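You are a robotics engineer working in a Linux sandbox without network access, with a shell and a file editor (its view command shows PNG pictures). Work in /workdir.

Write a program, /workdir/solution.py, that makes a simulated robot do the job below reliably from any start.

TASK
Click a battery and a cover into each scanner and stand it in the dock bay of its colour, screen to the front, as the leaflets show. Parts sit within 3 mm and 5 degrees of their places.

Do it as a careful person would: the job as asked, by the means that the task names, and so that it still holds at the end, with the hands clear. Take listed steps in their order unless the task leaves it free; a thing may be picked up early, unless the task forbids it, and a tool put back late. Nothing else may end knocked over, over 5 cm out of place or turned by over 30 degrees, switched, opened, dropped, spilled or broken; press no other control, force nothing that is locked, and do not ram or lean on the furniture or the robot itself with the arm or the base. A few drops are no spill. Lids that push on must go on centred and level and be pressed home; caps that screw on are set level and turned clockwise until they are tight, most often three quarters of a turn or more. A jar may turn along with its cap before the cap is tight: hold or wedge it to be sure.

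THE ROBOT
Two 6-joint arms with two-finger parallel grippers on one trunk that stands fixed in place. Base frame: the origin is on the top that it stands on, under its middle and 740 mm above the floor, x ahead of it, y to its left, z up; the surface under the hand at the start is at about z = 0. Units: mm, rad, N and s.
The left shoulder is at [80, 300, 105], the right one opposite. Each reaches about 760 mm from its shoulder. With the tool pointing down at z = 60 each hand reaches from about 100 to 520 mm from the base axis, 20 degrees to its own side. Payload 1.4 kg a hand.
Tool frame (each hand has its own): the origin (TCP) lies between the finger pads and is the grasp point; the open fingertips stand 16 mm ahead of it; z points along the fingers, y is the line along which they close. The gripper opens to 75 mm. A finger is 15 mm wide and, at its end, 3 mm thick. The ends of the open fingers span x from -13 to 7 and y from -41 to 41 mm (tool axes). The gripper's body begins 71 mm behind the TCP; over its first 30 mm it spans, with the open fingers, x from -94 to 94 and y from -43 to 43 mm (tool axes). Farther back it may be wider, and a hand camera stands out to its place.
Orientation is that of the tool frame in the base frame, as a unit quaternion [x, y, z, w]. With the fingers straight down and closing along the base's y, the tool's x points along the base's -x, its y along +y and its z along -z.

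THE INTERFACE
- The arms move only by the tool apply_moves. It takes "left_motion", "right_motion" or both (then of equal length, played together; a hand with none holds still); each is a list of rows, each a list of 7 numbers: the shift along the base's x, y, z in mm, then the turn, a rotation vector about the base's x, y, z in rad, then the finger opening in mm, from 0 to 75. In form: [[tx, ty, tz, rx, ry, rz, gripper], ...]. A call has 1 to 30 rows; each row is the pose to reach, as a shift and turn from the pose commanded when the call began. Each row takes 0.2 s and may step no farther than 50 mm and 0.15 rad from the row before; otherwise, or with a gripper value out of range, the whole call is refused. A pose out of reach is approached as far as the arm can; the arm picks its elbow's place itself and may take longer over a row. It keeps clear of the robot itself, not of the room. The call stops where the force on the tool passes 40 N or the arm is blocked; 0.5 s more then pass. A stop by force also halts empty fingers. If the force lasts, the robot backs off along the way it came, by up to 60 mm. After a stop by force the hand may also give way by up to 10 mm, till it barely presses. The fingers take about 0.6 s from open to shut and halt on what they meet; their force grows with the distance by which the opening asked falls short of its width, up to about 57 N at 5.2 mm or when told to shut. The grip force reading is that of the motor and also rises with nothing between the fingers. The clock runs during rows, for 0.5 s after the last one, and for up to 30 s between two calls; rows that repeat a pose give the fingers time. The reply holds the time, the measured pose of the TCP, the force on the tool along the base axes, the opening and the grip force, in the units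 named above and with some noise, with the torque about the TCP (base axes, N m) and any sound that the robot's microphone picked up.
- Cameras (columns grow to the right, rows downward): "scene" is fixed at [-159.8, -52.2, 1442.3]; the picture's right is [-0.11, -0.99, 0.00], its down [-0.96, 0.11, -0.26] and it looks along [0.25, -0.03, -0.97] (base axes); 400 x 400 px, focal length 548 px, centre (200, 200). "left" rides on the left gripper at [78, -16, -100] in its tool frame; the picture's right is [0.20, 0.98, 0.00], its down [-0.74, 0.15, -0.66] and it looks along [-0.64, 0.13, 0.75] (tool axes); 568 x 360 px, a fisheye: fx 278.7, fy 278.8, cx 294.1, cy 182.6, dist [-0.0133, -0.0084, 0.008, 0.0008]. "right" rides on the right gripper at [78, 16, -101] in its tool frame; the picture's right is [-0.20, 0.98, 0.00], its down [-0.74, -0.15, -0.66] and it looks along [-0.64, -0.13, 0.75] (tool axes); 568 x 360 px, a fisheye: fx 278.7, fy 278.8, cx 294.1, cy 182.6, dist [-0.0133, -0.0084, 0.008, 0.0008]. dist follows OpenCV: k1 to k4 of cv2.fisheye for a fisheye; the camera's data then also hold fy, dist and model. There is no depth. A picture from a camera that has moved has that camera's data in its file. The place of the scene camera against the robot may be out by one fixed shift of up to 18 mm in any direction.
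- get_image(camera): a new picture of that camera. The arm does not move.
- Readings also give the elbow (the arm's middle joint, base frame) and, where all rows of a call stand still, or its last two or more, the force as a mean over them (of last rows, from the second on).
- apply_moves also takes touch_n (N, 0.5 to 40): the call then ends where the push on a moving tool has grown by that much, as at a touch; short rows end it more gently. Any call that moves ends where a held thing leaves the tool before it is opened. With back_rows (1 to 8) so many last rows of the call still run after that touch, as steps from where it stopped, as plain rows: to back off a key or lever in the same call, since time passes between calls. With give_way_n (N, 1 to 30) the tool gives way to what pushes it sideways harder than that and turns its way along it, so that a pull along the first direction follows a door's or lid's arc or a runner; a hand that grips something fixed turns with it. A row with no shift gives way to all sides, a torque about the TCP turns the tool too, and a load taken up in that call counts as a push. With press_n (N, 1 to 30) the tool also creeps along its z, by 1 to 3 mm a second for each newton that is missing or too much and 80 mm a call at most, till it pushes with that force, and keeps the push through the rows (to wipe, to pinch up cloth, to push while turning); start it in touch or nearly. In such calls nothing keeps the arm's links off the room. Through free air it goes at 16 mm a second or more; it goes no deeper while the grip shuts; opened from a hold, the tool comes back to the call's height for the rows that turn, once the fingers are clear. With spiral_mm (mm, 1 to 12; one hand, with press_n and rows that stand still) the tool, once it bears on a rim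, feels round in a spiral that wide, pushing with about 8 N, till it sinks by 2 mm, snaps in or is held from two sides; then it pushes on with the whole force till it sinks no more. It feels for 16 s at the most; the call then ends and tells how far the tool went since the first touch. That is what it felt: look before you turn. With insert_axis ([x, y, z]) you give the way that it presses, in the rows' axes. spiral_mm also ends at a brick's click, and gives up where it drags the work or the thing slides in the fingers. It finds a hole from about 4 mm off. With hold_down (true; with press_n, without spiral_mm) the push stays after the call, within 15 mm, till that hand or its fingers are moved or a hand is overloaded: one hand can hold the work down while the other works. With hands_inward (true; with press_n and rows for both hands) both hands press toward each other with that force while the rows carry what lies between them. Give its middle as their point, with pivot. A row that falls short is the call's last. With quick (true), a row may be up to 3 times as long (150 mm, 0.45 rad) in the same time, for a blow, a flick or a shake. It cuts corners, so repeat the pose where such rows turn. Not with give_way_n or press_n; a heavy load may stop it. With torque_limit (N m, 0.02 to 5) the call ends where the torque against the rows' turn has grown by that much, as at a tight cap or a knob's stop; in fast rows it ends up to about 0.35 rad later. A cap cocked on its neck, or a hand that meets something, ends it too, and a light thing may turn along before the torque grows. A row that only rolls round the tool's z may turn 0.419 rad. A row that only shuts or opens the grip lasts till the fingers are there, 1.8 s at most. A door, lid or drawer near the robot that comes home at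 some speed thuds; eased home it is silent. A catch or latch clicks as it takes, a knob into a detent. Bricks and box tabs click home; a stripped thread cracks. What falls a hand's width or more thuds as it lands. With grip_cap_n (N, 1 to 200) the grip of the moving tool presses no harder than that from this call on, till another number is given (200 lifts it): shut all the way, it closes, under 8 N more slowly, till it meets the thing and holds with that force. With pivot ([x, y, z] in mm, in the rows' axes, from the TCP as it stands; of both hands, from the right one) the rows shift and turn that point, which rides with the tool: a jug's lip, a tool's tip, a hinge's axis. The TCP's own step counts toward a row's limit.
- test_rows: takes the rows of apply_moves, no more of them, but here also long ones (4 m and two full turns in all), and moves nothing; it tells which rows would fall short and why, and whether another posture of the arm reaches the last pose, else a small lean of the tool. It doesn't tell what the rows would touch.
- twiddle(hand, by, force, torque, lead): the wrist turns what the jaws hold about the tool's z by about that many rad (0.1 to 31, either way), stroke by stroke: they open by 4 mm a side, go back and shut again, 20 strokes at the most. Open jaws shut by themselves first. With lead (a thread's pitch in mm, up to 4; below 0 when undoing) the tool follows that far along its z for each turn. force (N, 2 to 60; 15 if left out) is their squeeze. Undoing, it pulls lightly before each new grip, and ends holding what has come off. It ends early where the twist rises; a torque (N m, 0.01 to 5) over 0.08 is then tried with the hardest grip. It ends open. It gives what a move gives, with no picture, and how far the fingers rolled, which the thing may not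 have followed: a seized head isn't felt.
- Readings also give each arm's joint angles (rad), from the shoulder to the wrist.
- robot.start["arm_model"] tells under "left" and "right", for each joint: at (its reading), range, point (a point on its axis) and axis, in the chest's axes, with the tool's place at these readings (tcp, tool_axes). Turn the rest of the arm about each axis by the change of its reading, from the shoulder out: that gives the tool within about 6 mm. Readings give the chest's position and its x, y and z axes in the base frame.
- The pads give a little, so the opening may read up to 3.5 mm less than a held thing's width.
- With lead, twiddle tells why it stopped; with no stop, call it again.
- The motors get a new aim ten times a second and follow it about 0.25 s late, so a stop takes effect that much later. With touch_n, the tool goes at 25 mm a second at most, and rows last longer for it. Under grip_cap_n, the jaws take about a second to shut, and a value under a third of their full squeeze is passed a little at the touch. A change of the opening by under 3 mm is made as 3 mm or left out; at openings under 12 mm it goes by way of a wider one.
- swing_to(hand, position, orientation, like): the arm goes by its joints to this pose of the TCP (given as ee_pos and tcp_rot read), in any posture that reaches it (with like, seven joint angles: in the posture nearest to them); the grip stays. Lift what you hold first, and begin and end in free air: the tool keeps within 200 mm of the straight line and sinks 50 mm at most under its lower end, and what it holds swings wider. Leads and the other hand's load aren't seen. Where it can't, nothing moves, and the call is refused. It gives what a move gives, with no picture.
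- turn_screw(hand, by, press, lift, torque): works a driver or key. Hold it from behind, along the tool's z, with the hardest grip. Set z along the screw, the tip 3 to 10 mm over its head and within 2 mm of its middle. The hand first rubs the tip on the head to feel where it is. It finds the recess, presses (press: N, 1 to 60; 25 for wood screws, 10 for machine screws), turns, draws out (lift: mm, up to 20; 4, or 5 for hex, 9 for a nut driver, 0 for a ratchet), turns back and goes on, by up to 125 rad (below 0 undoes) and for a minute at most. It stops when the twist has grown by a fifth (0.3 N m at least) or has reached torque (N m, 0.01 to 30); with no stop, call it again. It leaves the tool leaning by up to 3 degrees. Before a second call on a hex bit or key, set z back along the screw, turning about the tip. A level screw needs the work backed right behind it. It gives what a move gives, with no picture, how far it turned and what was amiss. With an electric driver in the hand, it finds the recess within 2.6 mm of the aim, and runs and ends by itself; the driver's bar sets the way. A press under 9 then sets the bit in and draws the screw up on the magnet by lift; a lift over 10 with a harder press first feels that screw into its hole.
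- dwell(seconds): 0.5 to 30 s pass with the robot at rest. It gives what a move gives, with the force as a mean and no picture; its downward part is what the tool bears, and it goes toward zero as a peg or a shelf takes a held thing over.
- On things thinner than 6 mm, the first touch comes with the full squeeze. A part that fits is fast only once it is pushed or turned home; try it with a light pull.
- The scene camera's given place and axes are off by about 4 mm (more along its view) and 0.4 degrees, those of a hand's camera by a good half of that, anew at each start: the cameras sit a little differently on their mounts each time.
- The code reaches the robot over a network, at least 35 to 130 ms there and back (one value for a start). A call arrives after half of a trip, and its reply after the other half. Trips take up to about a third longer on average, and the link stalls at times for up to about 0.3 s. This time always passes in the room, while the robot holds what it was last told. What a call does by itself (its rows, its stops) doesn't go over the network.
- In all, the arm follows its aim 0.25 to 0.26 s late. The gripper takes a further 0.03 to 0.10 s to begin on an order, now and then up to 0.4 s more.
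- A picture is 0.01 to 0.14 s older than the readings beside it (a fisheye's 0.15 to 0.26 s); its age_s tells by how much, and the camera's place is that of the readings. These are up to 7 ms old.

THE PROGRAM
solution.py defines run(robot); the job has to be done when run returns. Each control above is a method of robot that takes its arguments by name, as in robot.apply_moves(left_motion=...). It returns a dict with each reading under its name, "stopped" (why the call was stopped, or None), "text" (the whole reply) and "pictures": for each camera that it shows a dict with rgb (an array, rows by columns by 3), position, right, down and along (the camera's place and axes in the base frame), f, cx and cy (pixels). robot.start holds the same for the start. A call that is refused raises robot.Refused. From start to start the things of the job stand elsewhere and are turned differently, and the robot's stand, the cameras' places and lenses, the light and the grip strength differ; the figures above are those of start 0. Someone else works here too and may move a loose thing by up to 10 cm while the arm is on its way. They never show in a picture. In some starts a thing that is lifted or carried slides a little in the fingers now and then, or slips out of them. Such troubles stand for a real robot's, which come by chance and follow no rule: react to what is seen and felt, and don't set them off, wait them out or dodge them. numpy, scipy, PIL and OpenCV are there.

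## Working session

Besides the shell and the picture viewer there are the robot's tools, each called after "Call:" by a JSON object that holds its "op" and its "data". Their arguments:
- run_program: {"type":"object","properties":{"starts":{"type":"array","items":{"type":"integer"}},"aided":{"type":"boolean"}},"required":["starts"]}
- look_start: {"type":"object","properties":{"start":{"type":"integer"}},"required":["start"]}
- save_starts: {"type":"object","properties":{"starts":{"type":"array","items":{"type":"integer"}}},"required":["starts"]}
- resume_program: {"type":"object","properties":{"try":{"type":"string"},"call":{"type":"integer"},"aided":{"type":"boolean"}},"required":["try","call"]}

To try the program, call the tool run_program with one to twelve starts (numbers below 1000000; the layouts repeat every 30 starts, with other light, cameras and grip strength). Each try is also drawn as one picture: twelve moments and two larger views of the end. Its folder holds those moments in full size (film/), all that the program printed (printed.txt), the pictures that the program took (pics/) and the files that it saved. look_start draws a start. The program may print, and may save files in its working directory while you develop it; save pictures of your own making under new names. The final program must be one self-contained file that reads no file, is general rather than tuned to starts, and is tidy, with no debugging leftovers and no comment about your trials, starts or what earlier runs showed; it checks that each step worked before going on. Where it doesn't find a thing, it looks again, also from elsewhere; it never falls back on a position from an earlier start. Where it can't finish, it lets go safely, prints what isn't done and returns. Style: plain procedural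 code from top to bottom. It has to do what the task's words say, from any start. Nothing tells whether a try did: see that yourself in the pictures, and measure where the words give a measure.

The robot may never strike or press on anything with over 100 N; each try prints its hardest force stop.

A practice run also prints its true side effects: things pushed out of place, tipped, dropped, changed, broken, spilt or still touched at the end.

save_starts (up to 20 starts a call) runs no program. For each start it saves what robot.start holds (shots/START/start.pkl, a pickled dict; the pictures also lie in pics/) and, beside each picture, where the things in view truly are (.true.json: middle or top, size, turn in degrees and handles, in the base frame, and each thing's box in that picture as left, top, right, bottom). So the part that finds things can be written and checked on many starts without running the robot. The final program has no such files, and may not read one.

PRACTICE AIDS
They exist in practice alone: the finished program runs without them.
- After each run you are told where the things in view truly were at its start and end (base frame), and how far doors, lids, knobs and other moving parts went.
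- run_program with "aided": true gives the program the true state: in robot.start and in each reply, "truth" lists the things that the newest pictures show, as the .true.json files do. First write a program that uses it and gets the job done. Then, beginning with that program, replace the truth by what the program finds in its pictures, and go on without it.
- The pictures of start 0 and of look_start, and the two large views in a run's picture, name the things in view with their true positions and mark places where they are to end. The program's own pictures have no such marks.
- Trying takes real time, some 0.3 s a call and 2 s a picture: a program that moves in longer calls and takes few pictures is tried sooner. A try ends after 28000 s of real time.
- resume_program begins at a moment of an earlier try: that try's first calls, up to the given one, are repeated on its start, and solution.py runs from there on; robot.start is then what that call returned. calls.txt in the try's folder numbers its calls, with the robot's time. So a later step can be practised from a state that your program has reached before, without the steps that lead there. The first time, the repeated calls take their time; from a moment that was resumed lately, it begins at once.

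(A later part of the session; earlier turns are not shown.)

```bash
cd /workdir && cat src/40_look.py src/50_plan.py
```

```text
# ---------------------------------------------------------------- keeping track

def slot_of(thing):
    return 30 + 3 * thing["slot"] + np.arange(3)


def loosen(thing, place, angle, afresh=False):
    """Makes a thing's place and turn on the table less certain."""
    rows = slot_of(thing)
    if afresh:
        world["spread"][rows] = world["spread"][:, rows] = 0
    world["spread"][rows, rows] += np.square([place, place, angle])


def new_thing(kind, colour, pose):
    free = min(set(range(SLOTS)) - {thing["slot"] for thing in things})
    thing = {"kind": kind, "colour": colour, "pose": pose, "hand": None, "slot": free, "seen": None, "lost": False}
    loosen(thing, 40, 0.5, afresh=True)
    return thing


def forget(thing):
    things[:] = [other for other in things if other is not thing]


def prediction(hand, thing):
    """A thing's pose in a camera's frame, how that depends on all that is estimated, and its covariance."""
    pose, links = thing["pose"], np.zeros((6, len(world["spread"])))
    own_axes = np.kron(np.eye(2), pose[:3, :3].T)
    for name, sign in ((hand, -1), (thing["hand"], 1)):
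        if name:
            rates = jacobian(name, true_joints(name), pose[:3, 3])
            links[:, arms[name]["first"]:][:, :15] += sign * own_axes @ np.c_[rates, rates, np.eye(6, 3)]
    noise = np.diag(np.square([0.1, 0.1, 0.15, 0.002, 0.002, 0.001]))
    if thing["hand"]:
        noise = noise + grip_spread(thing["grip"], 1.0, 0.02)
    else:
        links[:, slot_of(thing)] = own_axes[:, [0, 1, 5]]
    return inverse(eye_pose(hand)) @ pose, links, links @ world["spread"] @ links.T + noise


def correct(change):
    for hand in HANDS:
        arms[hand]["bias"] += change[arms[hand]["first"]:][:15]
    for thing in things:
        x, y, yaw = change[slot_of(thing)]
        thing["pose"] = frame(turn([0, 0, yaw]) @ thing["pose"][:3, :3], thing["pose"][:3, 3] + [x, y, 0])
    for thing in things:
        if thing["hand"]:
            thing["pose"] = tool_pose(thing["hand"]) @ thing["grip"]
        elif thing.get("docked"):
            thing["pose"] = bay_pose(thing["colour"])


def try_fit(picture, thing, guess=None, others=None):
    expected, links, spread = prediction(picture["hand"], thing)
    found = fit(picture, shape_of(thing), expected, spread, others or surroundings(picture, thing), guess)
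    miss = untwist(inverse(expected) @ found["pose"])
    return dict(found, miss=miss, links=links, spread=spread, surprise=miss @ np.linalg.solve(spread, miss))


def convincing(found, share=0.35):
    return found["quality"] > 0.6 and found["share"] > share and found["surprise"] < 45


def take_in(thing, found):
    """Kalman update of the joints' offsets and of all places with one fit."""
    prior = np.linalg.inv(found["spread"])
    gain = world["spread"] @ found["links"].T @ prior
    world["spread"] -= gain @ (found["spread"] - np.linalg.inv(prior + found["information"])) @ gain.T
    correct(gain @ found["miss"])
    thing.update(seen=world["looks"], lost=False)


# ---------------------------------------------------------------- finding things

def top_view(picture, height, grain):
    """Tones, less the table's, of a level plane as seen from above: x, y, the tones and where they are known."""
    eye = eye_pose(picture["hand"])
    x, y = np.meshgrid(np.arange(-20, 540, grain), eye[1, 3] + np.arange(-400, 400, grain), indexing="ij")
    points = np.stack([x, y, np.full(x.shape, height)], -1)
    seen = apply(inverse(eye), points)
    known = in_picture(picture, seen, 1) & (np.linalg.norm(seen, axis=-1) < 2.3 * (eye[2, 3] - height))
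    for place, pieces in blinds(picture):
        for piece in pieces:
            known[known] = entry(piece, inverse(place)[:3, 3], seen[known] @ place[:3, :3]) > 1
    tone = sample(picture["tones"], project(picture, seen))
    plain = tone[known & (x > 100) & (x < 440) & (y < wall_y())]
    if len(plain) < 200:
        return x, y, tone, known & False
    middle = np.median(plain, 0)
    plain = plain[(plain[:, 0] >= middle[0]) & (np.linalg.norm(plain[:, 1:] - middle[1:], axis=1) < 0.5)]
    return x, y, tone - (np.median(plain, 0) if len(plain) else middle), known


def blinds(picture):
    """What the picture's own hand, and what it holds, hide."""
    arm = arms[picture["hand"]]
    found = [(inverse(arm["mount"]), hand_shape(round(arm["gap"], 1), "blind")[:7])]
    return found + ([(inverse(arm["mount"]) @ arm["held"]["grip"], shape_of(arm["held"]))] if arm["held"] else [])


def likeness(tone, stuff):
    """From 0 to 1, how much tones, less the table's, look like this stuff."""
    strength = np.hypot(tone[..., 1], tone[..., 2])
    if stuff == "black":
        return np.clip((-0.3 - tone[..., 0]) / 0.2, 0, 1) * np.clip((1.1 - strength) / 0.3, 0, 1)
    if stuff == "grey":
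        return np.clip((tone[..., 2] - 0.1) / 0.15, 0, 1) * np.clip((1.0 - strength) / 0.2, 0, 1)
    hue = (tones(PAINT[stuff]) - tones(PAINT["table"]))[1:]
    return np.clip((3 * tone[..., 1:] @ hue / np.linalg.norm(hue) - 2 * strength - 0.4) / 0.3, 0, 1)


def templates(kind, colour, x, y):
    """For points in a thing's own frame: each stuff, where it has to be, and where it must not be."""
    def within(across, along, middle=0.0):
        return (np.abs(x - middle) < across) & (np.abs(y) < along)

    if kind == "dock":
        return [(name, within(36, 16, bay_x(name)), within(56, 45, bay_x(name)) & ~within(42, 30, bay_x(name)))
                for name in COLOURS]
    across, along = np.divide(SIZE[kind][:2], 2)
    body, ring = within(across - 1, along - 1), within(across + 16, along + 16) & ~within(across + 4, along + 4)
    if kind == "scanner":
        return [(colour, body & ~within(25, 36), ring | within(16, 26))]
    return [("black" if kind == "cover" else "grey", body, ring)]


def candidates(view, kind, colour):
    """The best matches (x, y, yaw) of a thing's template in a top view."""
    x, y, tone, known = view
    grain = x[1, 0] - x[0, 0]
    size = int((190 if kind == "dock" else np.hypot(*SIZE[kind][:2]) / 2 + 18) / grain)
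    dx, dy = np.meshgrid(*[np.arange(-size, size + 1) * grain] * 2, indexing="ij")
    maps = {stuff: (likeness(tone, stuff) * known).astype(np.float32) for stuff, _, _ in templates(kind, colour, dx, dy)}
    if sum(layer.sum() for layer in maps.values()) * grain ** 2 < 900:
        return []
    yaws = np.radians(np.arange(-105, -74, 5) if kind == "dock" else np.arange(0, 180, 10))
    scores = []
    for yaw in yaws:
        parts = templates(kind, colour, dx * np.cos(yaw) + dy * np.sin(yaw), dy * np.cos(yaw) - dx * np.sin(yaw))
        scores.append(np.mean([cv2.filter2D(maps[stuff], -1, yes / yes.sum() - no / no.sum(), borderType=cv2.BORDER_CONSTANT)
                               for stuff, yes, no in parts], 0))
    best, turned, found = np.max(scores, 0), np.argmax(scores, 0), []
    while len(found) < (7 if kind in SEAT else 2) and best.max() > (0.2 if kind == "dock" else 0.4):
        at = np.unravel_index(best.argmax(), best.shape)
        found.append((x[at], y[at], yaws[turned[at]]))
        best[np.hypot(x - x[at], y - y[at]) < 40] = 0
    return found


def taken(pose):
    """Whether a place lies on the robot, or on something that this look has already found."""
    others = [thing for thing in things if thing["seen"] != world["looks"] and not thing.get("docked")]
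    place = np.r_[pose[:2, 3], 8][None]
    return min(trunk_distance(place)[0], *(block_distance(place, *block)[0] for block in blocks(others))) < 8


def adopt(picture, kind, colour, seen):
    """Fits a candidate, given in the camera's frame, either way round. Takes it in as a known thing or a new one."""
    pose = eye_pose(picture["hand"]) @ seen
    if taken(pose) or any(thing.get(kind) and not thing["hand"] and apart(thing["pose"], pose) < 45 for thing in things):
        return
    stale = [thing for thing in all_of(kind, colour) if not thing["hand"] and thing["seen"] != world["looks"]]
    known = min(stale, key=lambda thing: apart(thing["pose"], pose), default=None)
    fresh = new_thing(kind, colour, flat(*pose[:2, 3], yaw_of(pose)))
    fresh["cover"] = known and known.get("cover")
    others = surroundings(picture, fresh, without=known)
    tries = [try_fit(picture, dict(fresh, pose=fresh["pose"] @ flat(0, 0, yaw)), others=others)
             for yaw in ((0, np.pi) if kind in ("scanner", "battery") else (0,))]
    best, *rivals = sorted(tries, key=lambda found: -found["quality"])
    if not convincing(best, 0.3 if kind == "dock" else 0.55) or best["quality"] < (0.85 if kind == "cover" else 0.68):
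        return
    if any(best["quality"] < 0.08 + other["quality"] for other in rivals):
        return
    for yaw in () if known is None else (0, np.pi) if kind == "cover" else (0,):
        guess = best["pose"] @ flat(0, 0, yaw)
        found = try_fit(picture, known, guess)
        if convincing(found, 0.3) and distance(found["pose"], guess) < 15:
            return take_in(known, found)
    pose = eye_pose(picture["hand"]) @ best["pose"]
    if known and (kind not in SEAT or apart(known["pose"], pose) < 35):
        fresh = known
        loosen(fresh, 40, 0.5, afresh=True)
    else:
        things.append(fresh)
    fresh["pose"] = flat(*pose[:2, 3], yaw_of(pose))
    take_in(fresh, try_fit(picture, fresh, best["pose"]))


def recheck(picture, thing):
    """Fits a known thing where it is expected. Returns the fit, or None where that is no use."""
    expected, _, spread = prediction(picture["hand"], thing)
    reach = 190 if thing["kind"] == "dock" else SIZE[thing["kind"]][1] / 2
    ends = apply(expected, np.array([[0, 0, 0], [1, 0, 0], [-1, 0, 0], [0, 1, 0], [0, -1, 0]]) * reach)
    if np.trace(spread[:3, :3]) > 150 or not (in_picture(picture, ends) & (np.linalg.norm(ends, axis=1) < 420)).any():
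        return None
    found = try_fit(picture, thing)
    if convincing(found):
        take_in(thing, found)
    return found


def stands_in_bay(picture, scanner):
    """Whether a picture shows a scanner standing at the bottom of its bay."""
    standing = dict(scanner, pose=bay_pose(scanner["colour"]), slot=find("dock")["slot"])
    expected, _, spread = prediction(picture["hand"], standing)
    spread += np.diag(np.square([2, 2, 2, 0.05, 0.05, 0.05]))
    found = fit(picture, shape_of(scanner), expected, spread, surroundings(picture, standing, without=scanner))
    foot = apply(inverse(expected) @ found["pose"], [FOOT])[0] - FOOT
    return found["quality"] > 0.55 and found["share"] > 0.25 and np.abs(foot).max() < 6


def grip_spread(grip, slid, rolled):
    """Covariance, in a held part's frame, of a grip that may have slid and rolled between the pads."""
    causes = np.kron(np.eye(2), grip[:3, :3].T)
    causes[:3, 3:] = grip[:3, :3].T @ np.cross(np.eye(3), grip[:3, 3] - [0, 0, 10]).T
    causes = causes * [slid, 0.3, slid, 0.004 + rolled / 10, rolled, 0.004 + rolled / 10]
    return causes @ causes.T


def check_hold(picture):
    """Fits the held part's pose in the fingers."""
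    arm = arms[picture["hand"]]
    thing, to_eye = arm["held"], inverse(arm["mount"])
    tries = [(thing["taken as"], 0.8, 0.015, 0)] + [(thing["grip"], 4, 0.12, roll) for roll in (0, 0.15, -0.15, 0.3, -0.3)]
    for grip, slid, rolled, roll in tries:
        spread = grip_spread(grip, slid, rolled)
        guess = to_eye @ shift(z=10) @ twist([0, 0, 0, 0, roll, 0]) @ shift(z=-10) @ thing["grip"]
        found = fit(picture, shape_of(thing), to_eye @ grip, spread, surroundings(picture, thing), guess, (14, 8, 4, 2))
        miss = untwist(inverse(to_eye @ grip) @ found["pose"])
        if found["quality"] > 0.55 and miss @ np.linalg.solve(spread, miss) < 30:
            thing["grip"] = arm["mount"] @ found["pose"]
            thing["pose"] = tool_pose(picture["hand"]) @ thing["grip"]
            if slid > 1:
                thing["taken as"] = thing["grip"]
            return
    raise Trouble("the %s is not seen in the fingers" % thing["kind"])


def look_at(hand, target):
    """Takes a picture and fits the held part and the target. Looks again, all round, where the target is not there."""
    for _ in range(2):
        picture = take_picture(hand)
        if arms[hand]["held"]:
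            check_hold(picture)
        if target["kind"] != "dock" and not target["hand"]:
            loosen(target, 0.6, 0.006)
        found = try_fit(picture, target)
        if convincing(found, 0.08 if target["kind"] == "dock" else 0.2):
            return take_in(target, found)
        ask("dwell", seconds=0.5)
    if not target["hand"]:
        survey(picture)
    if target["seen"] != world["looks"]:
        target["lost"], world["last seen"] = not target["hand"], target["pose"]
        raise Trouble("the %s is not where it was" % target["kind"])


def look_around(hand):
    picture = take_picture(hand)
    if arms[hand]["held"]:
        check_hold(picture)
    elif arms[hand]["gap"] > 40:
        fit_mount(picture)
    survey(picture)


def survey(picture):
    """Checks all known things in a picture, and finds new or moved ones."""
    hand = picture["hand"]
    for kind, colour in [("scanner", colour) for colour in COLOURS] + [("dock", None), ("cover", None), ("battery", None)]:
        known = all_of(kind, colour)
        fits = [None if thing["hand"] or thing.get("docked") else recheck(picture, thing) for thing in known]
        if kind == "scanner" and known and known[0]["lost"] and known[0].get("cover") and stands_in_bay(picture, known[0]):
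            known[0].update(docked=True, lost=False, pose=bay_pose(colour))
        settled = any(thing["hand"] or thing.get("docked") or thing["seen"] == world["looks"] for thing in known)
        if kind in SEAT or not settled:
            to_eye = inverse(eye_pose(hand))
            view = top_view(picture, {"scanner": 12, "dock": 30, "cover": 7, "battery": 12}[kind], 3.0)
            for x, y, yaw in candidates(view, kind, colour):
                adopt(picture, kind, colour, to_eye @ flat(x, y, yaw))
        for thing, found in zip(known, fits):
            gone = found and found["share"] > 0.8 and found["quality"] < 0.4
            if kind in SEAT and not thing["hand"] and thing["seen"] != world["looks"] and (gone or taken(thing["pose"])):
                world["last seen"] = thing["pose"]
                forget(thing)


def missing():
    """How many things of the job are not known, or are not where they were."""
    there = [thing for thing in things if not thing["lost"]]
    count = {kind: sum(thing["kind"] == kind for thing in there) + sum(bool(thing.get(kind)) for thing in things)
             for kind in (*SIZE, "dock")}
    return sum(max(0, len(COLOURS) - count[kind]) for kind in SIZE) + 1 - count["dock"]


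# ---------------------------------------------------------------- choosing grips and places

def grip_for(kind, yaw, tilt, along=0.0):
    """A part's pose in the tool frame when the fingers take it from above, with their lowest corner at TIP_HEIGHT."""
    tool = pointing([0, 0, 0], yaw, tilt)
    tips = apply(tool, [(6.1, 0, 17), (-7.2, 0, 17)])
    pad = apply(tool, [(-1.5, 0, 12)])[0]
    return inverse(shift(-pad[0], along - pad[1], TIP_HEIGHT[kind] - tips[:, 2].min()) @ tool)


@lru_cache(None)
def grips(kind):
    """Ways to take a part off the table, the best first. Some serve to fit it or pass it on, others only to move it."""
    width, length, _ = SIZE[kind]
    found = []
    for yaw in (90, -90, 0, 180) if kind == "battery" else (90, -90):
        across = width if yaw % 180 else length
        for tilt in (0, 12, -12, 24, -24, 35, -35):
            for along in {"scanner": (-12, -30, 12), "cover": (0, 20, -20), "battery": (0, -14)[:1 + bool(yaw % 180)]}[kind]:
                for spare in (18, 11):
                    cost = abs(tilt) / 12 + abs(along) / 30 + (yaw % 180 == 0) + 1.5 * (spare < 15) + 0.2 * (yaw < 0)
                    serves = yaw == 90 and along < 0 if kind == "scanner" else yaw % 180 != 0 and along == 0
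                    found.append({"cost": cost, "grip": grip_for(kind, *np.radians([yaw, tilt]), along),
                                  "opening": across + spare, "width": across, "serves": serves and abs(tilt) <= 12})
    return sorted(found, key=lambda way: way["cost"])


def room_at(hand, tools, opening, skip=(), load=None):
    """For each tool pose, the room round the arm there and a little above it; negative where it is out of reach."""
    tools = np.reshape(tools, (-1, 4, 4))
    room = np.full(len(tools), 99.0)
    for height in (0, 35):
        q = joints_for(hand, shift(z=height) @ tools)
        room[joint_room(hand, q) < (0.0 if height else 0.05)] = -99
        for some in np.array_split(np.flatnonzero(room > 0), len(room) // 300 + 1):
            if len(some):
                room[some] = np.minimum(room[some], clearance(hand, q[some], opening, load, skip, partner=False))
    return room


def risk_at(hand, tools, opening):
    """The cost of tool poses that are near a joint's stop, near the robot itself, or near where a step has failed."""
    q = joints_for(hand, tools)
    cost = 10 * np.maximum(0, 0.2 - joint_room(hand, q)) + np.maximum(0, 22 - own_room(hand, *arm_balls(hand, q, opening))) / 5
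    for snag in world["snags"]:
        away = np.linalg.norm((tools - snag) * [21, 21, 21, 1], axis=(1, 2))
        cost += 3 * (away < 5) + (away < 50)
    return cost


def picks(thing, hands=HANDS):
    """The hands and grips that can take a thing as it lies, with their cost, the best first."""
    found = []
    for hand, opening in product(hands, {way["opening"] for way in grips(thing["kind"])}):
        ways = [way for way in grips(thing["kind"]) if way["opening"] == opening]
        tools = thing["pose"] @ inverse([way["grip"] for way in ways])
        room = room_at(hand, tools, opening, [thing])
        fine = np.flatnonzero(room > 2.5)
        if len(fine):
            costs = risk_at(hand, tools[fine], opening) + np.maximum(0, 8 - room[fine]) / 2
            found += [(ways[k]["cost"] + cost, hand, ways[k]) for k, cost in zip(fine, costs)]
    return sorted(found, key=lambda pick: pick[0])


def seat_of(scanner_pose, kind):
    return scanner_pose @ shift(z=SEAT[kind])


def seat_turn(hand, grip, scanner, kind):
    """The turn with which a part in this grip is best set on its seat (a cover goes either way round), or None."""
    yaws = np.array([0, np.pi] if kind == "cover" else [0])
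    tools = np.array([seat_of(scanner["pose"], kind) @ flat(0, 0, yaw) @ inverse(grip) for yaw in yaws])
    fine = room_at(hand, tools, SIZE[kind][0] + 10, [scanner]) > 2.5
    if fine.any() and abs(grip[1, 0]) > 0.9 and grip[2, 2] < -0.93:
        return yaws[(joint_room(hand, joints_for(hand, tools)) + 9 * fine).argmax()]
    return None


def held_at(grip):
    """How far from a part's middle, toward its head, the pads hold it."""
    return apply(inverse(grip), [PADS])[0, 1]


def docking_hand(colour):
    return "left" if bay_pose(colour)[1, 3] > 0 else "right"


def docking_grip(hand, colour, along):
    """A scanner's pose in the tool frame when the fingers take it from the screen side, slanting toward its foot.

    The more they slant, the better the camera sees the foot, and the shorter is the reach.
    """
    for slant in np.radians([65, 60, 55, 50, 45, 40]):
        grip = inverse(frame(turn([slant, 0, 0]) @ turn([0, 0, -np.pi / 2]), [0, along, 9]) @ shift(z=-8))
        tools = np.array([shift(z=height) @ bay_pose(colour) @ inverse(grip) for height in (0, 45)])
        if joint_room(hand, joints_for(hand, tools)).min() > 0.17:
            break
    return grip


def table_spots(xs, ys, yaws):
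    x, y, yaw = [part.ravel() for part in np.meshgrid(xs, ys, np.radians(yaws))]
    return frame(turn(np.outer(yaw, [0, 0, 1])), np.c_[x, y, 0 * x])


def room_on_table(thing, spots, skip=()):
    """For each spot, how far a thing that lay there would stay from everything else."""
    balls = load_balls(thing["kind"])
    centres = apply(spots, balls[:, :3])
    gaps = [block_distance(centres, *block) for block in blocks([thing, *skip])]
    gaps += [np.linalg.norm(centres[..., :2], axis=-1) - 110, leaflet_distance(centres) - 30, wall_y() - 120 - centres[..., 1]]
    gaps += [np.linalg.norm(centres[..., :2] - foot_of(hand)[:2], axis=-1) - 130 for hand in HANDS]
    return (np.min(gaps, 0) - balls[:, 3]).min(1)


def plan_move(thing, spots, costs):
    """The hand, grip and spot that bring a thing to a cheap one of these spots, or else a good step toward it."""
    options = picks(thing)
    free = room_on_table(thing, spots)
    costs = np.where(free > 12, costs + np.maximum(0, 25 - free) / 8, np.inf)
    if not options or not np.isfinite(costs).any():
        raise Trouble("the %s cannot be taken, or has no place to go" % thing["kind"])
    goal = spots[costs.argmin()]
    for direct in (True, False):
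        if not direct:
            spots = table_spots(range(170, 381, 30), range(-420, 421, 35), range(0, 360, 20))
            free = room_on_table(thing, spots)
            turned = np.abs(np.angle((spots[:, 0, 0] + 1j * spots[:, 1, 0]) / (goal[0, 0] + 1j * goal[1, 0])))
            costs = np.where(free > 22, np.linalg.norm(spots[:, :2, 3] - goal[:2, 3], axis=1) / 50 + 2 * turned, np.inf)
        order = np.argsort(costs)[:min(np.isfinite(costs).sum(), 1200)]
        plans = []
        for cost, hand, way in options[:16]:
            tools = spots[order] @ inverse(way["grip"])
            near = np.flatnonzero(joint_room(hand, joints_for(hand, tools)) > 0.12)[:150]
            fine = near[room_at(hand, tools[near], way["opening"], [thing]) > 6] if len(near) else near
            if len(fine):
                total = cost + costs[order[fine]] + risk_at(hand, tools[fine], way["opening"])
                plans.append((total.min(), hand, way, spots[order[fine[total.argmin()]]]))
        if plans:
            return min(plans, key=lambda plan: plan[0])[1:]
    raise Trouble("there is no way to move the %s" % thing["kind"])


def handy(scanner, spots, skip):
    """For each spot, whether the hands could do all that is left to do with a scanner that lay there."""
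    giver = OTHER[docking_hand(scanner["colour"])]
    fine = np.ones(len(spots), bool)
    for hand, kind in ((giver, "scanner"), ("left", "battery"), ("right", "cover")):
        if not scanner.get(kind) and fine.any():
            seats = spots[fine] @ shift(z=SEAT.get(kind, 0))
            holds = [grip_for(kind, yaw, 0) for yaw in (np.pi / 2, -np.pi / 2)] if kind in SEAT else [grips(kind)[0]["grip"]]
            fine[fine] = np.max([room_at(hand, seats @ inverse(grip), SIZE[kind][0] + 11, skip) for grip in holds], 0) > 3
    return fine
```

```bash
cd /workdir && cat src/60_act.py src/70_job.py
```

```text
# ---------------------------------------------------------------- searching

def park(hand):
    """Takes a hand out of the other's way."""
    home = pointing([255, SIDE[hand] * 315, 165], 0, 0.1)
    if distance(tool_pose(hand), home) > 30:
        travel(hand, home)


def go_to(hand, goal, skip=()):
    """Travels to a tool pose, with the other hand parked first where it is near."""
    other = OTHER[hand]
    near = apart(tool_pose(other), goal) < 330 or SIDE[other] * tool_pose(other)[1, 3] < 150
    if near and SIDE[hand] * goal[1, 3] < 200:
        park(other)
    travel(hand, goal, skip)


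def covered_by(hand, tools, cells):
    """For tool poses, which points on the table their camera shows well."""
    seen = apply(inverse(tools @ arms[hand]["mount"]), cells)
    column, row = np.moveaxis(project(world["lens"][hand], seen), -1, 0)
    return (seen[..., 2] > 0) & (np.abs(column - 290) < 205) & (row > 35) & (row < 140) & (np.linalg.norm(seen, axis=-1) < 400)


def search(done, near=None):
    """Looks from the places that show the most of the table not yet seen, till done() holds."""
    cells = table_spots(range(70, 471, 25), range(-600, 601, 25), [0])[:, :3, 3]
    unseen = np.ones(len(cells))
    if near is not None:
        unseen = 0.01 + np.exp(-0.5 * (np.linalg.norm(cells[:, :2] - near[:2, 3], axis=1) / 80) ** 2)
    views = table_spots(range(180, 381, 50), range(-520, 521, 65), range(-140, 141, 35)) @ pointing([0, 0, 150])
    fresh = {hand: joint_room(hand, joints_for(hand, views)) > 0.07 for hand in HANDS}
    shown = {hand: covered_by(hand, views, cells) for hand in HANDS}
    for _ in range(24):
        if done():
            return True
        dock = find("dock")
        worth = unseen * (np.abs(cells[:, 1] - (dock["pose"][1, 3] if dock else 0)) < (470 if dock else 300))
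        worth[cells[:, 0] > 380] *= 1 if dock else 3
        options = []
        for hand in HANDS:
            usable = np.flatnonzero(fresh[hand] & (SIDE[hand] * views[:, 1, 3] > -20))
            q = joints_for(hand, views[usable])
            clear = clearance(hand, q, 75, partner=False) > 15
            gains = shown[hand][usable] @ worth * clear / (1 + 0.12 * np.abs(q - true_joints(hand)).max(1))
            options.append((gains.max(), hand, usable[gains.argmax()]))
        _, hand, best = max(options)
        fresh[hand][best] = False
        try:
            if arms[hand]["opening"] < 75 and not arms[hand]["held"]:
                set_fingers(hand, 75)
            go_to(hand, views[best])
        except Trouble:
            continue
        look_around(hand)
        unseen[shown[hand][best]] *= 0.15
    return done()


# ---------------------------------------------------------------- handling

def servo(hand, target, goal, within, tries=4, point=PADS):
    """Looks and corrects till the tool is within some mm of the pose that goal() gives."""
    for _ in range(tries):
        look_at(hand, target)
        miss = np.linalg.norm(miss_of(hand, goal(), point))
        if miss < within:
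            return
        if miss > 25:
            raise Trouble("the %s has moved" % target["kind"])
        if miss > 5:
            checked(slide(hand, goal()))
        nudge(hand, goal(), 0.75 * within, point)
    if np.linalg.norm(miss_of(hand, goal(), point)) > 1.5 + within:
        raise Trouble("the %s hand does not get to its place" % hand)


def close_on(hand, thing, width):
    """Shuts the fingers and, if they hold the thing, ties it to the hand."""
    grip = inverse(tool_pose(hand)) @ thing["pose"]
    set_fingers(hand, 0)
    if abs(arms[hand]["gap"] - width + 1.5) > 4:
        set_fingers(hand, min(75, width + 18))
        raise Trouble("the fingers missed the %s" % thing["kind"])
    across = max((sign * grip[:3, k] for k in (0, 1) for sign in (1, -1)), key=lambda axis: axis[1])
    grip = frame(turn(np.cross(across, [0, 1, 0])), [0, 0, 0]) @ grip
    grip = shift(y=-apply(grip, [[0, 0, 10]])[0, 1]) @ grip
    thing.update({"hand": hand, "grip": grip, "taken as": grip, "width": width})
    arms[hand]["held"] = thing


def let_go(hand, opening):
    thing = arms[hand]["held"]
    relax(hand)
    thing["hand"] = arms[hand]["held"] = None
    set_fingers(hand, opening)
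    return thing


def withdraw(hand, up=0.0, back=0.0):
    """Lifts the tool and draws it back along its fingers by so many mm, as far as the arm can."""
    path = straight(hand, tool_pose(hand), shift(z=up) @ tool_pose(hand) @ shift(z=-back), step=5.0)
    path = path[np.minimum.accumulate(joint_room(hand, path)) > min(0.015, joint_room(hand, true_joints(hand)))]
    if len(path):
        checked(follow(hand, path, 14.0))


def pick_up(hand, thing, way):
    def above(height):
        return shift(z=height) @ thing["pose"] @ inverse(way["grip"])

    world["snags"].append(above(0))
    go_to(hand, above(40))
    set_fingers(hand, way["opening"])
    look_around(hand)
    if not any(thing is other for other in things):
        raise Trouble("the %s is not where it was" % thing["kind"])
    servo(hand, thing, lambda: above(35), 3)
    if room_at(hand, above(0), way["opening"], [thing])[0] < 1 or not accepted(hand, straight(hand, above(35), above(-2))):
        raise Trouble("the %s cannot be taken as planned" % thing["kind"])
    checked(slide(hand, above(0)))
    servo(hand, thing, lambda: above(0), 1.5, tries=2)
    if tool_pose(hand)[2, 3] > above(4)[2, 3]:
        raise Trouble("the fingers do not get down beside the %s" % thing["kind"])
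    close_on(hand, thing, way["width"])
    world["snags"].pop()
    withdraw(hand, up=35)
    check_hold(take_picture(hand))


def put_down(hand, spot):
    thing = arms[hand]["held"]

    def above(height):
        return shift(z=height) @ spot @ inverse(thing["grip"])

    world["snags"].append(above(0))
    go_to(hand, above(35), [thing])
    look_around(hand)
    if room_on_table(thing, spot[None])[0] < 3:
        raise Trouble("the place for the %s is no longer free" % thing["kind"])
    checked(slide(hand, above(4)))
    nudge(hand, above(3), 1.5)
    checked(slide(hand, above(-2), 4.0, free=False))
    if tool_pose(hand)[2, 3] > above(6)[2, 3]:
        raise Trouble("something lies under the %s" % thing["kind"])
    world["snags"].pop()
    let_go(hand, min(75, thing["width"] + 14))
    thing["pose"] = flat(*thing["pose"][:2, 3], yaw_of(thing["pose"]))
    loosen(thing, 2.5, 0.04, afresh=True)
    withdraw(hand, up=40)
    look_at(hand, thing)


def lay_aside(hand):
    """Lays what a hand holds on a free spot nearby."""
    thing = arms[hand]["held"]
    if thing["kind"] == "scanner" and from_front(thing):
        hand_over(hand, thing, grip_for("scanner", np.pi / 2, 0, held_at(thing["grip"]) - 44))
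        hand = OTHER[hand]
    spots = table_spots(range(170, 381, 30), range(-420, 421, 30), range(0, 360, 20))
    spots = spots[(room_on_table(thing, spots) > 20) & (joint_room(hand, joints_for(hand, spots @ inverse(thing["grip"]))) > 0.15)]
    spots = spots[np.argsort([distance(spot, thing["pose"]) for spot in spots])[:200]]
    spots = spots[room_at(hand, spots @ inverse(thing["grip"]), thing["width"] + 14) > 5]
    if not len(spots):
        raise Trouble("there is no room to lay the %s down" % thing["kind"])
    risk = risk_at(hand, spots @ inverse(thing["grip"]), thing["width"] + 14)
    put_down(hand, spots[(risk + np.arange(len(spots)) / 20).argmin()])


def fit_part(hand, part, scanner):
    """Sets the held battery or cover on its seat and presses till it clicks."""
    kind = part["kind"]
    yaw = seat_turn(hand, part["grip"], scanner, kind)

    def above(height):
        return shift(z=height) @ seat_of(scanner["pose"], kind) @ flat(0, 0, yaw) @ inverse(part["grip"])

    touch = {"battery": 9, "cover": 2}[kind]
    go_to(hand, above(touch + 25))
    servo(hand, scanner, lambda: above(touch + 22), 3)
    checked(slide(hand, above(touch + 5)))
    servo(hand, scanner, lambda: above(touch + 4), 0.7, tries=5)
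    clicks = world["clicks"]
    checked(slide(hand, shift(z=above(touch - 5)[2, 3] - tool_pose(hand)[2, 3]) @ tool_pose(hand), 4.0, free=False))
    for _ in range(11):
        look_at(hand, scanner)
        if world["clicks"] > clicks or push(hand, above(0), 4.0)["stopped"]:
            break
    if world["clicks"] == clicks:
        raise Trouble("the %s did not click in" % kind)
    forget(let_go(hand, part["width"] + 10))
    scanner[kind] = True
    withdraw(hand, up=35)


def from_front(scanner):
    """Whether a held scanner is held from the screen side."""
    return scanner["grip"][2, 2] > 0


def hand_over(giver, scanner, grip):
    """Passes a scanner to the other hand, which takes it from the other side with this grip."""
    taker = OTHER[giver]
    behind = taker if from_front(scanner) else giver
    shown = flat(235, 0, np.pi * (behind == "left")) @ frame(turn([np.radians(60), 0, 0]), [0, 0, 135])

    def short(length):
        return scanner["pose"] @ inverse(grip) @ shift(z=-length)

    go_to(giver, shown @ inverse(scanner["grip"]))
    check_hold(take_picture(giver))
    if abs(held_at(grip) - held_at(scanner["grip"])) < 37:
        raise Trouble("the scanner has slid in the fingers")
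    set_fingers(taker, 75)
    travel(taker, short(60))
    servo(taker, scanner, lambda: short(50), 3)
    checked(slide(taker, short(0)))
    servo(taker, scanner, lambda: short(0), 1.5, tries=3)
    close_on(taker, scanner, scanner["width"])
    arms[giver]["held"] = None
    set_fingers(giver, 75)
    withdraw(giver, back=55)
    check_hold(take_picture(taker))


def stand_in_dock(hand, scanner):
    """Lowers the held scanner into its bay. It is top-heavy to the back, so it is stood against the back wall."""
    dock, depth = find("dock"), BAY_TOP - BAY_FLOOR

    def above(height, short=0.0):
        return shift(z=height) @ bay_pose(scanner["colour"]) @ shift(z=-short) @ inverse(scanner["grip"])

    foot = apply(scanner["grip"], [FOOT])[0]
    go_to(hand, above(depth + 18, 50))
    look_at(hand, dock)
    checked(slide(hand, above(depth + 9)))
    servo(hand, dock, lambda: above(depth + 6), 1.3, point=foot)
    for height, short in ((depth - 8, 0), (8, -1), (-3, -1.5)):
        checked(slide(hand, above(height, short), 6.0, free=False))
        look_at(hand, dock)
        if tool_pose(hand)[2, 3] > above(max(height, 0) + 5)[2, 3]:
            raise Trouble("the scanner does not go into its bay")
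    let_go(hand, scanner["width"] + 11)
    scanner.update(docked=True, pose=bay_pose(scanner["colour"]))
    withdraw(hand, back=60)
    if not stands_in_bay(take_picture(hand), scanner):
        scanner.update(docked=False, lost=True)
        raise Trouble("the scanner is not seen standing in its bay")


# ---------------------------------------------------------------- the job

def move(thing, spots, costs):
    """Brings a thing to a cheap one of these spots, or a step toward it."""
    hand, way, spot = plan_move(thing, spots, costs)
    pick_up(hand, thing, way)
    put_down(hand, spot)


def bring_to_middle(scanner):
    """Moves a scanner to where both hands can work at it, or first moves what lies in the way there."""
    loose = [thing for thing in things if thing["kind"] != "dock" and not thing.get("docked")]
    spots = table_spots(range(200, 321, 30), range(-80, 81, 20), range(-180, 180, 15))
    spots = spots[handy(scanner, spots, loose)]
    costs = np.hypot(spots[:, 0, 3] - 250, spots[:, 1, 3]) / 40 + np.abs(np.arctan2(spots[:, 0, 0], -spots[:, 1, 0]))
    others = [thing for thing in loose if thing is not scanner]
    blocked = np.array([room_on_table(scanner, spots, [thing for thing in things if thing is not other]) < 16
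                        for other in others]).reshape(-1, len(spots))
    if not blocked.any(0).all():
        return move(scanner, spots, np.where(blocked.any(0), np.inf, costs))
    best = (costs + 5 * blocked.sum(0)).argmin()
    blocker = others[blocked[:, best].argmax()]
    aside = table_spots(range(170, 351, 30), range(-420, 421, 30), np.degrees(yaw_of(blocker["pose"])) + np.arange(-45, 46, 15))
    balls = apply(aside, load_balls(blocker["kind"])[:, :3])
    clear = block_distance(balls, spots[best], np.array(SIZE["scanner"]) / 2).min(1) > 40
    move(blocker, aside[clear], np.linalg.norm(aside[clear, :2, 3] - blocker["pose"][:2, 3], axis=1) / 100)


def fetch(kind, scanner):
    """Takes up a battery or cover so that it can be fitted, or else lays one where it can be taken so."""
    if not all_of(kind) and not search(lambda: all_of(kind)):
        raise Trouble("no %s is to be seen" % kind)
    ways = [(hand, way) for hand in HANDS for way in grips(kind) if way["serves"] and seat_turn(hand, way["grip"], scanner, kind) is not None]
    options = [(cost, hand, way, part) for part in all_of(kind) for cost, hand, way in picks(part)]
    if not options:
        raise Trouble("no %s can be reached" % kind)
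    direct = [any(option[1] == hand and option[2] is way for hand, way in ways) for option in options]
    best = np.argmin([option[0] - 3 * straightaway for option, straightaway in zip(options, direct)])
    _, hand, way, part = options[best]
    if direct[best]:
        return pick_up(hand, part, way)
    side = 1 if kind == "battery" else -1
    spots = table_spots(range(200, 351, 30), side * np.arange(60, 421, 30), np.degrees(yaw_of(scanner["pose"])) + np.arange(-75, 76, 15))
    turned = np.abs(np.arccos(np.clip(spots[:, :2, 0] @ scanner["pose"][:2, 0], -1, 1)))
    move(part, spots, np.hypot(spots[:, 0, 3] - 300, spots[:, 1, 3] - side * 220) / 100 + turned)


def go_on_holding(hand, scanner, needs):
    """Brings what a hand holds to its place, or lays it aside where the grip is no good for that."""
    thing = arms[hand]["held"]
    if thing["kind"] == needs and seat_turn(hand, thing["grip"], scanner, needs) is not None:
        return fit_part(hand, thing, scanner)
    if thing is scanner and not needs:
        if from_front(scanner):
            return stand_in_dock(hand, scanner)
        along = held_at(scanner["grip"])
        if hand != docking_hand(scanner["colour"]) and along < 10 and scanner["grip"][0, 1] < -0.9:
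            return hand_over(hand, scanner, docking_grip(OTHER[hand], scanner["colour"], max(along + 46, 30)))
    lay_aside(hand)


def next_step(colour):
    """Does the next thing that the scanner of this colour needs."""
    if missing() > world["missed"]:
        search(lambda: missing() <= world["missed"], world["last seen"])
    world["missed"] = missing()
    for kind, name in (("dock", None), ("scanner", colour)):
        known = find(kind, name)
        if not search(lambda: find(kind, name) and not find(kind, name)["lost"], known and known["pose"]):
            raise Trouble("the %s is not to be seen" % kind)
    scanner = find("scanner", colour)
    if scanner.get("docked"):
        return
    needs = next((kind for kind in SEAT if not scanner.get(kind)), None)
    for hand in HANDS:
        if arms[hand]["held"]:
            return go_on_holding(hand, scanner, needs)
    takes = [pick for pick in picks(scanner, hands=[OTHER[docking_hand(colour)]]) if pick[2]["serves"]]
    if not handy(scanner, scanner["pose"][None], [scanner])[0] or not (needs or takes):
        bring_to_middle(scanner)
    elif needs:
        fetch(needs, scanner)
    else:
        pick_up(takes[0][1], scanner, takes[0][2])


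def recover():
    """Frees the hands after a step has failed, and notes what has slipped from them."""
    for hand in sorted(HANDS, key=lambda hand: bool(arms[hand]["held"])):
        arm = arms[hand]
        relax(hand)
        command(hand, [arm["q"] + arm["play"]] * 2)
        thing = arm["held"]
        if thing and arm["gap"] < thing["width"] - 25:
            thing["hand"] = arm["held"] = None
            thing.update(pose=flat(*thing["pose"][:2, 3], yaw_of(thing["pose"])), lost=True)
            loosen(thing, 40, 0.5, afresh=True)
            world["last seen"] = thing["pose"]
            if thing["kind"] in SEAT:
                forget(thing)
        if tool_pose(hand)[2, 3] < 50 or clearance(hand, true_joints(hand), arm["gap"], load_of(hand))[0] < 12:
            withdraw(hand, up=35) if arm["held"] else withdraw(hand, back=45)


def attempt(step, *arguments):
    """Runs a step. Where it fails, says why and frees the hands."""
    for action in (lambda: step(*arguments), recover, recover):
        try:
            return action()
        except Trouble as trouble:
            world["troubles"] += 1
            print("Trouble:", trouble)


def docked(colour):
    return any(scanner.get("docked") for scanner in all_of("scanner", colour))


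def work():
    for colour in COLOURS:
        patience = world["troubles"] + 12
        for _ in range(45):
            if not docked(colour) and world["troubles"] < patience:
                attempt(next_step, colour)
    for step in (lay_aside, lay_aside, lay_aside, park, park):
        for hand in HANDS:
            if bool(arms[hand]["held"]) == (step is lay_aside):
                attempt(step, hand)
    left = [colour for colour in COLOURS if not docked(colour)]
    print("Not done: the scanners " + ", ".join(left) if left else "All four scanners stand in their bays.")


def run(robot):
    world.update(robot=robot, lens=robot.start["pictures"], spread=np.zeros((30 + 3 * SLOTS,) * 2), looks=0, clicks=0, troubles=0)
    world.update({"snags": [], "missed": 0, "last seen": None})
    for hand in HANDS:
        set_up_arm(hand, robot.start)
    work()
```

```bash
cd /workdir && cat dev_log.py dev.sh lg.sh ed.py sn.py off.py
```

```text
# ---- dev hooks
import pickle, copy, time, traceback, os
np.set_printoptions(precision=2, suppress=True, linewidth=200)
OUT = open('out.txt', 'w', buffering=1); DEPTH = [0]; CALLS = [0]; NOW = [0.]; LAST = {}
T0 = time.time(); QLOG = []
def say(*a): print(f'{CALLS[0]:4d} {NOW[0]:4.0f} {time.time() - T0:4.0f}', ' ' * DEPTH[0], *a, file=OUT)
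def brief(a):
    if isinstance(a, dict): return (a.get('colour') or '') + a['kind'] + str(a['pose'][:2, 3].round()) if 'kind' in a else 'pic' if 'rgb' in a else 'way%.1f' % a.get('cost', 0)
    if isinstance(a, np.ndarray): return str(a[:3, 3].round()) if a.shape == (4, 4) else 'arr'
    return 'fn' if callable(a) else str(a)[:30] if not isinstance(a, (list, tuple)) else '[..]'
def traced(name):
    f = globals()[name]
    def g(*a, **k):
        say(name, *map(brief, a)); DEPTH[0] += 1
        try: return f(*a, **k)
        except Trouble as e:
            if not hasattr(e, 'said'):
                say('TROUBLE', e); e.said = 1
                say('truth', *['%s(%d,%d,%d %d/%d)' % (t['name'].split()[-1][0], *t['centre'], t['yaw'], t.get('tilt') or 0) for t in LAST.get('truth', []) if 'trial' not in t['name'] and 'leaf' not in t['name']])
            raise
        finally: DEPTH[0] -= 1
    globals()[name] = g if name != 'search' else lambda done, near=None: done() or g(done, near)
class Spy:
    def __init__(s, r): s.r = r; s.start = r.start; s.Refused = r.Refused
    def __getattr__(s, n):
        def f(**k):
            CALLS[0] += 1; r = getattr(s.r, n)(**k); NOW[0] = r.get('t', NOW[0])
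            if 'truth' in r: LAST['truth'] = r['truth']
            if n == 'apply_moves':
                LAST['reply'] = r
                if r['stopped']: say('STOP', r['stopped'])
            if 1:
                for line in r['text'].split('\n'):
                    if any(w in line.lower() for w in ('sound', 'click', 'thud', 'heard')) or n == 'apply_moves' and any(w in line for w in ('short', 'command', 'slid', 'reach')) and not r['stopped']: say('SOUND', line[:300])
            if n == 'test_rows':
                for key in r:
                    if 'fall short' in key: say('REFUSED', str(r[key])[:150])
            return r
        return f
_take = take_picture
def take_picture(hand):
    p = _take(hand); os.makedirs('snap', exist_ok=True)
    pickle.dump((hand, {k: v for k, v in p.items() if k not in ('soft', 'tones')}, arms, things, {k: v for k, v in world.items() if k not in ('robot', 'lens')}), open(f'snap/{CALLS[0]}.pkl', 'wb'))
    return p
_fit = fit
def fit(picture, pieces, expected, spread, others, guess=None, reaches=(10, 6, 3, 2)):
    f = LAST['fit'] = _fit(picture, pieces, expected, spread, others, guess, reaches); return f
_look_at = look_at
def look_at(hand, target):
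    b = inverse(tool_pose(hand)) @ target['pose']
    try: _look_at(hand, target)
    finally: say('look', brief(target), 'q%.2f s%.2f' % (LAST['fit']['quality'], LAST['fit']['share']), 'change', untwist(inverse(b) @ inverse(tool_pose(hand)) @ target['pose']) * [1, 1, 1, 57, 57, 57], status(hand, target))
def status(hand, target):
    h = arms[hand]['held']
    if not h: return ''
    seat = bay_pose(h['colour']) @ shift(*FOOT) if target['kind'] == 'dock' else seat_of(target['pose'], h['kind'])
    r = untwist(inverse(seat) @ h['pose'] @ shift(*FOOT if target['kind'] == 'dock' else ()))
    if abs(r[5]) > 2: r = untwist(inverse(seat @ flat(0, 0, np.pi)) @ h['pose'])
    return 'REL %s F %s' % ((r * [1, 1, 1, 57, 57, 57]).round(1), arms[hand]['force'])
_hold = check_hold
def check_hold(picture):
    t = arms[picture['hand']]['held']; b = t['grip']
    try: _hold(picture)
    finally: say('hold', 'q%.2f s%.2f' % (LAST['fit']['quality'], LAST['fit']['share']), 'gap', arms[picture['hand']]['gap'], 'change', untwist(inverse(b) @ t['grip']) * [1, 1, 1, 57, 57, 57])
_nudge = nudge
def nudge(hand, goal, within, point=PADS):
    d, c = np.linalg.norm(miss_of(hand, goal, point)), CALLS[0]; _nudge(hand, goal, within, point)
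    say('nudge %.1f -> %.1f in %d' % (d, np.linalg.norm(miss_of(hand, goal, point)), CALLS[0] - c))
_survey = survey
def survey(picture):
    n = len(things); _survey(picture)
    say('survey', picture['hand'], n, '->', len(things), ''.join((t['colour'] or t['kind'].upper())[0] for t in things if t.get('seen') == world['looks']))
for _n in 'travel servo pick_up put_down close_on let_go fit_part hand_over stand_in_dock bring_to_middle fetch move lay_aside recover search'.split(): traced(_n)
_stands = stands_in_bay
def stands_in_bay(picture, scanner):
    r = _stands(picture, scanner); say('stands', r, 'q%.2f s%.2f' % (LAST['fit']['quality'], LAST['fit']['share']), untwist(inverse(bay_pose(scanner['colour'])) @ eye_pose(picture['hand']) @ LAST['fit']['pose']) * [1, 1, 1, 57, 57, 57], find('dock')['pose'][:2, 3]); return r
_run = run
RESUME = None
def resume(robot, name, call):
    hand, p, a, t, w = pickle.load(open(f'/workdir/runs/{name}/snap/{call}.pkl', 'rb'))
    arms.update(a); things[:] = t; world.update(w); CALLS[0] = call
    world.update(robot=robot, lens={h: p for h in HANDS})
    if arms[hand]['held']: check_hold(take_picture(hand))
    work()
def run(robot):
    try: resume(Spy(robot), *RESUME) if RESUME else _run(Spy(robot))
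    except Exception: traceback.print_exc(file=OUT)
    say('END')
#!/bin/bash
# dev.sh [run call]
cd /workdir; cat src/*.py dev_log.py > solution.py
[ -n "$1" ] && echo "RESUME = ('$1', $2)" >> solution.py
python3 -c "import ast;ast.parse(open('/workdir/solution.py').read())"
#!/bin/bash
for r in "$@"; do echo "== $r"; grep -E 'STOP|TROUBLE|REFUSED|Error|stands|^ *[0-9]+ +[0-9]+ +[0-9]+ +(move|lay_aside|search|END)|thud|reach' /workdir/runs/$r/out.txt | grep -v 'TROUBLE the move was stopped' | cut -c1-${W:-150} | head -${N:-40}; tail -1 /workdir/runs/$r/printed.txt; done
H,A,C,L,P,X,J=['/workdir/src/'+n for n in '10_head.py 20_arm.py 30_cam.py 40_look.py 50_plan.py 60_act.py 70_job.py'.split()]
def sub(f,a,b):
    s=open(f).read(); assert s.count(a)>=1,(f,a); open(f,'w').write(s.replace(a,b))
def setdef(f,name,text):
    import re
    s=open(f).read(); i=s.index('def %s('%name); m=re.search(r'\n\n\n',s[i:]); j=i+m.start() if m else len(s.rstrip())
    open(f,'w').write(s[:i]+text.strip('\n')+s[j:])
"""python3 sn.py run cols scale [raw] call..."""
exec(open('/workdir/off.py').read())
run_,cols,sc=sys.argv[1],int(sys.argv[2]),float(sys.argv[3]); ims=[]
for c in sys.argv[4:]:
    p=load_snap(run_,c.rstrip('r'))
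    if c.endswith('r'): things.clear()
    im=overlay(p,2); im=cv2.resize(im,None,fx=sc/2,fy=sc/2,interpolation=cv2.INTER_AREA)
    cv2.putText(im,c,(5,20),0,0.6,(0,255,255),2); ims.append(im)
tile(ims,cols,'/workdir/tmp/a.png')
"""offline helpers"""
import glob,pickle,json,sys,time
exec(''.join(open(f).read() for f in sorted(glob.glob('/workdir/src/*.py'))))
np.set_printoptions(precision=2,suppress=True,linewidth=170)
def truth(s):
    T=[]
    for c in ('scene','left','right'):
        for t in json.load(open(f'/workdir/shots/{s%30}/pics/000_{c}.true.json'))['things']:
            k={'parcel scanner':'scanner','scanner battery':'battery','battery cover':'cover'}.get(t['name'])
            if k and not any(np.allclose(t['centre'],u[1]) for u in T): T.append((k,np.array(t['centre']),t['yaw']))
    return T
def overlay(picture,scale=2,only=None):
    im=cv2.resize((255*(picture['rgb']/255.)**.7).astype(np.uint8),None,fx=scale,fy=scale,interpolation=cv2.INTER_CUBIC)
    for t in things:
        o=outline(picture,shape_of(t),inverse(eye_pose(picture['hand']))@t['pose'],surroundings(picture,t))
        if len(o['points'])==0: continue
        f,q=match(picture,o,2)
        for uv,f,q in zip(o['pixels'],f,q):
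            cv2.circle(im,tuple(((uv+.5)*scale*4-2).astype(int)),4,(0,255,0) if abs(f)<0.7 and q>.5 else (255,255,0) if abs(f)<1.3 and q>.5 else (255,0,255),-1,cv2.LINE_AA,2)
    return np.ascontiguousarray(im[::-1,::-1,::-1])
def tile(ims,cols,out):
    ims=list(ims)
    while len(ims)%cols: ims.append(ims[0]*0)
    cv2.imwrite(out,np.vstack([np.hstack(ims[r:r+cols]) for r in range(0,len(ims),cols)]))
def load_layout(s):
    st=pickle.load(open(f'/workdir/shots/{s}/start.pkl','rb')); things.clear()
    world.update(spread=np.zeros((30+3*SLOTS,)*2),looks=0,snags=[])
    for h in HANDS: set_up_arm(h,st)
    T=truth(s); sc=sorted([t for t in T if t[0]=='scanner'],key=lambda t:-t[1][1])
    for t,c in zip(sc,('green','red','blue','yellow')): things.append(new_thing('scanner',c,flat(*t[1][:2],np.radians(t[2]))))
    for t in T:
        if t[0]!='scanner': things.append(new_thing(t[0],None,flat(*t[1][:2],np.radians(t[2]))))
    L={tuple(t['centre']) for c in ('scene','left','right') for t in json.load(open(f'/workdir/shots/{s}/pics/000_{c}.true.json'))['things'] if t['name']=='leaflet'}
    m=np.mean(list(L),0); things.append(new_thing('dock',None,flat(411 if m[0]<580 else 465,m[1],-np.pi/2)))
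    return st

def load_snap(run,call):
    hand,p,a,t,w=pickle.load(open(f'/workdir/runs/{run}/snap/{call}.pkl','rb'))
    arms.clear(); arms.update(a); things[:]=t; world.setdefault('snags',[]); world.update(w)
    soft=cv2.GaussianBlur(p['rgb'].astype(np.float32),(0,0),0.6)
    return dict(p,soft=soft,tones=tones(soft))
```

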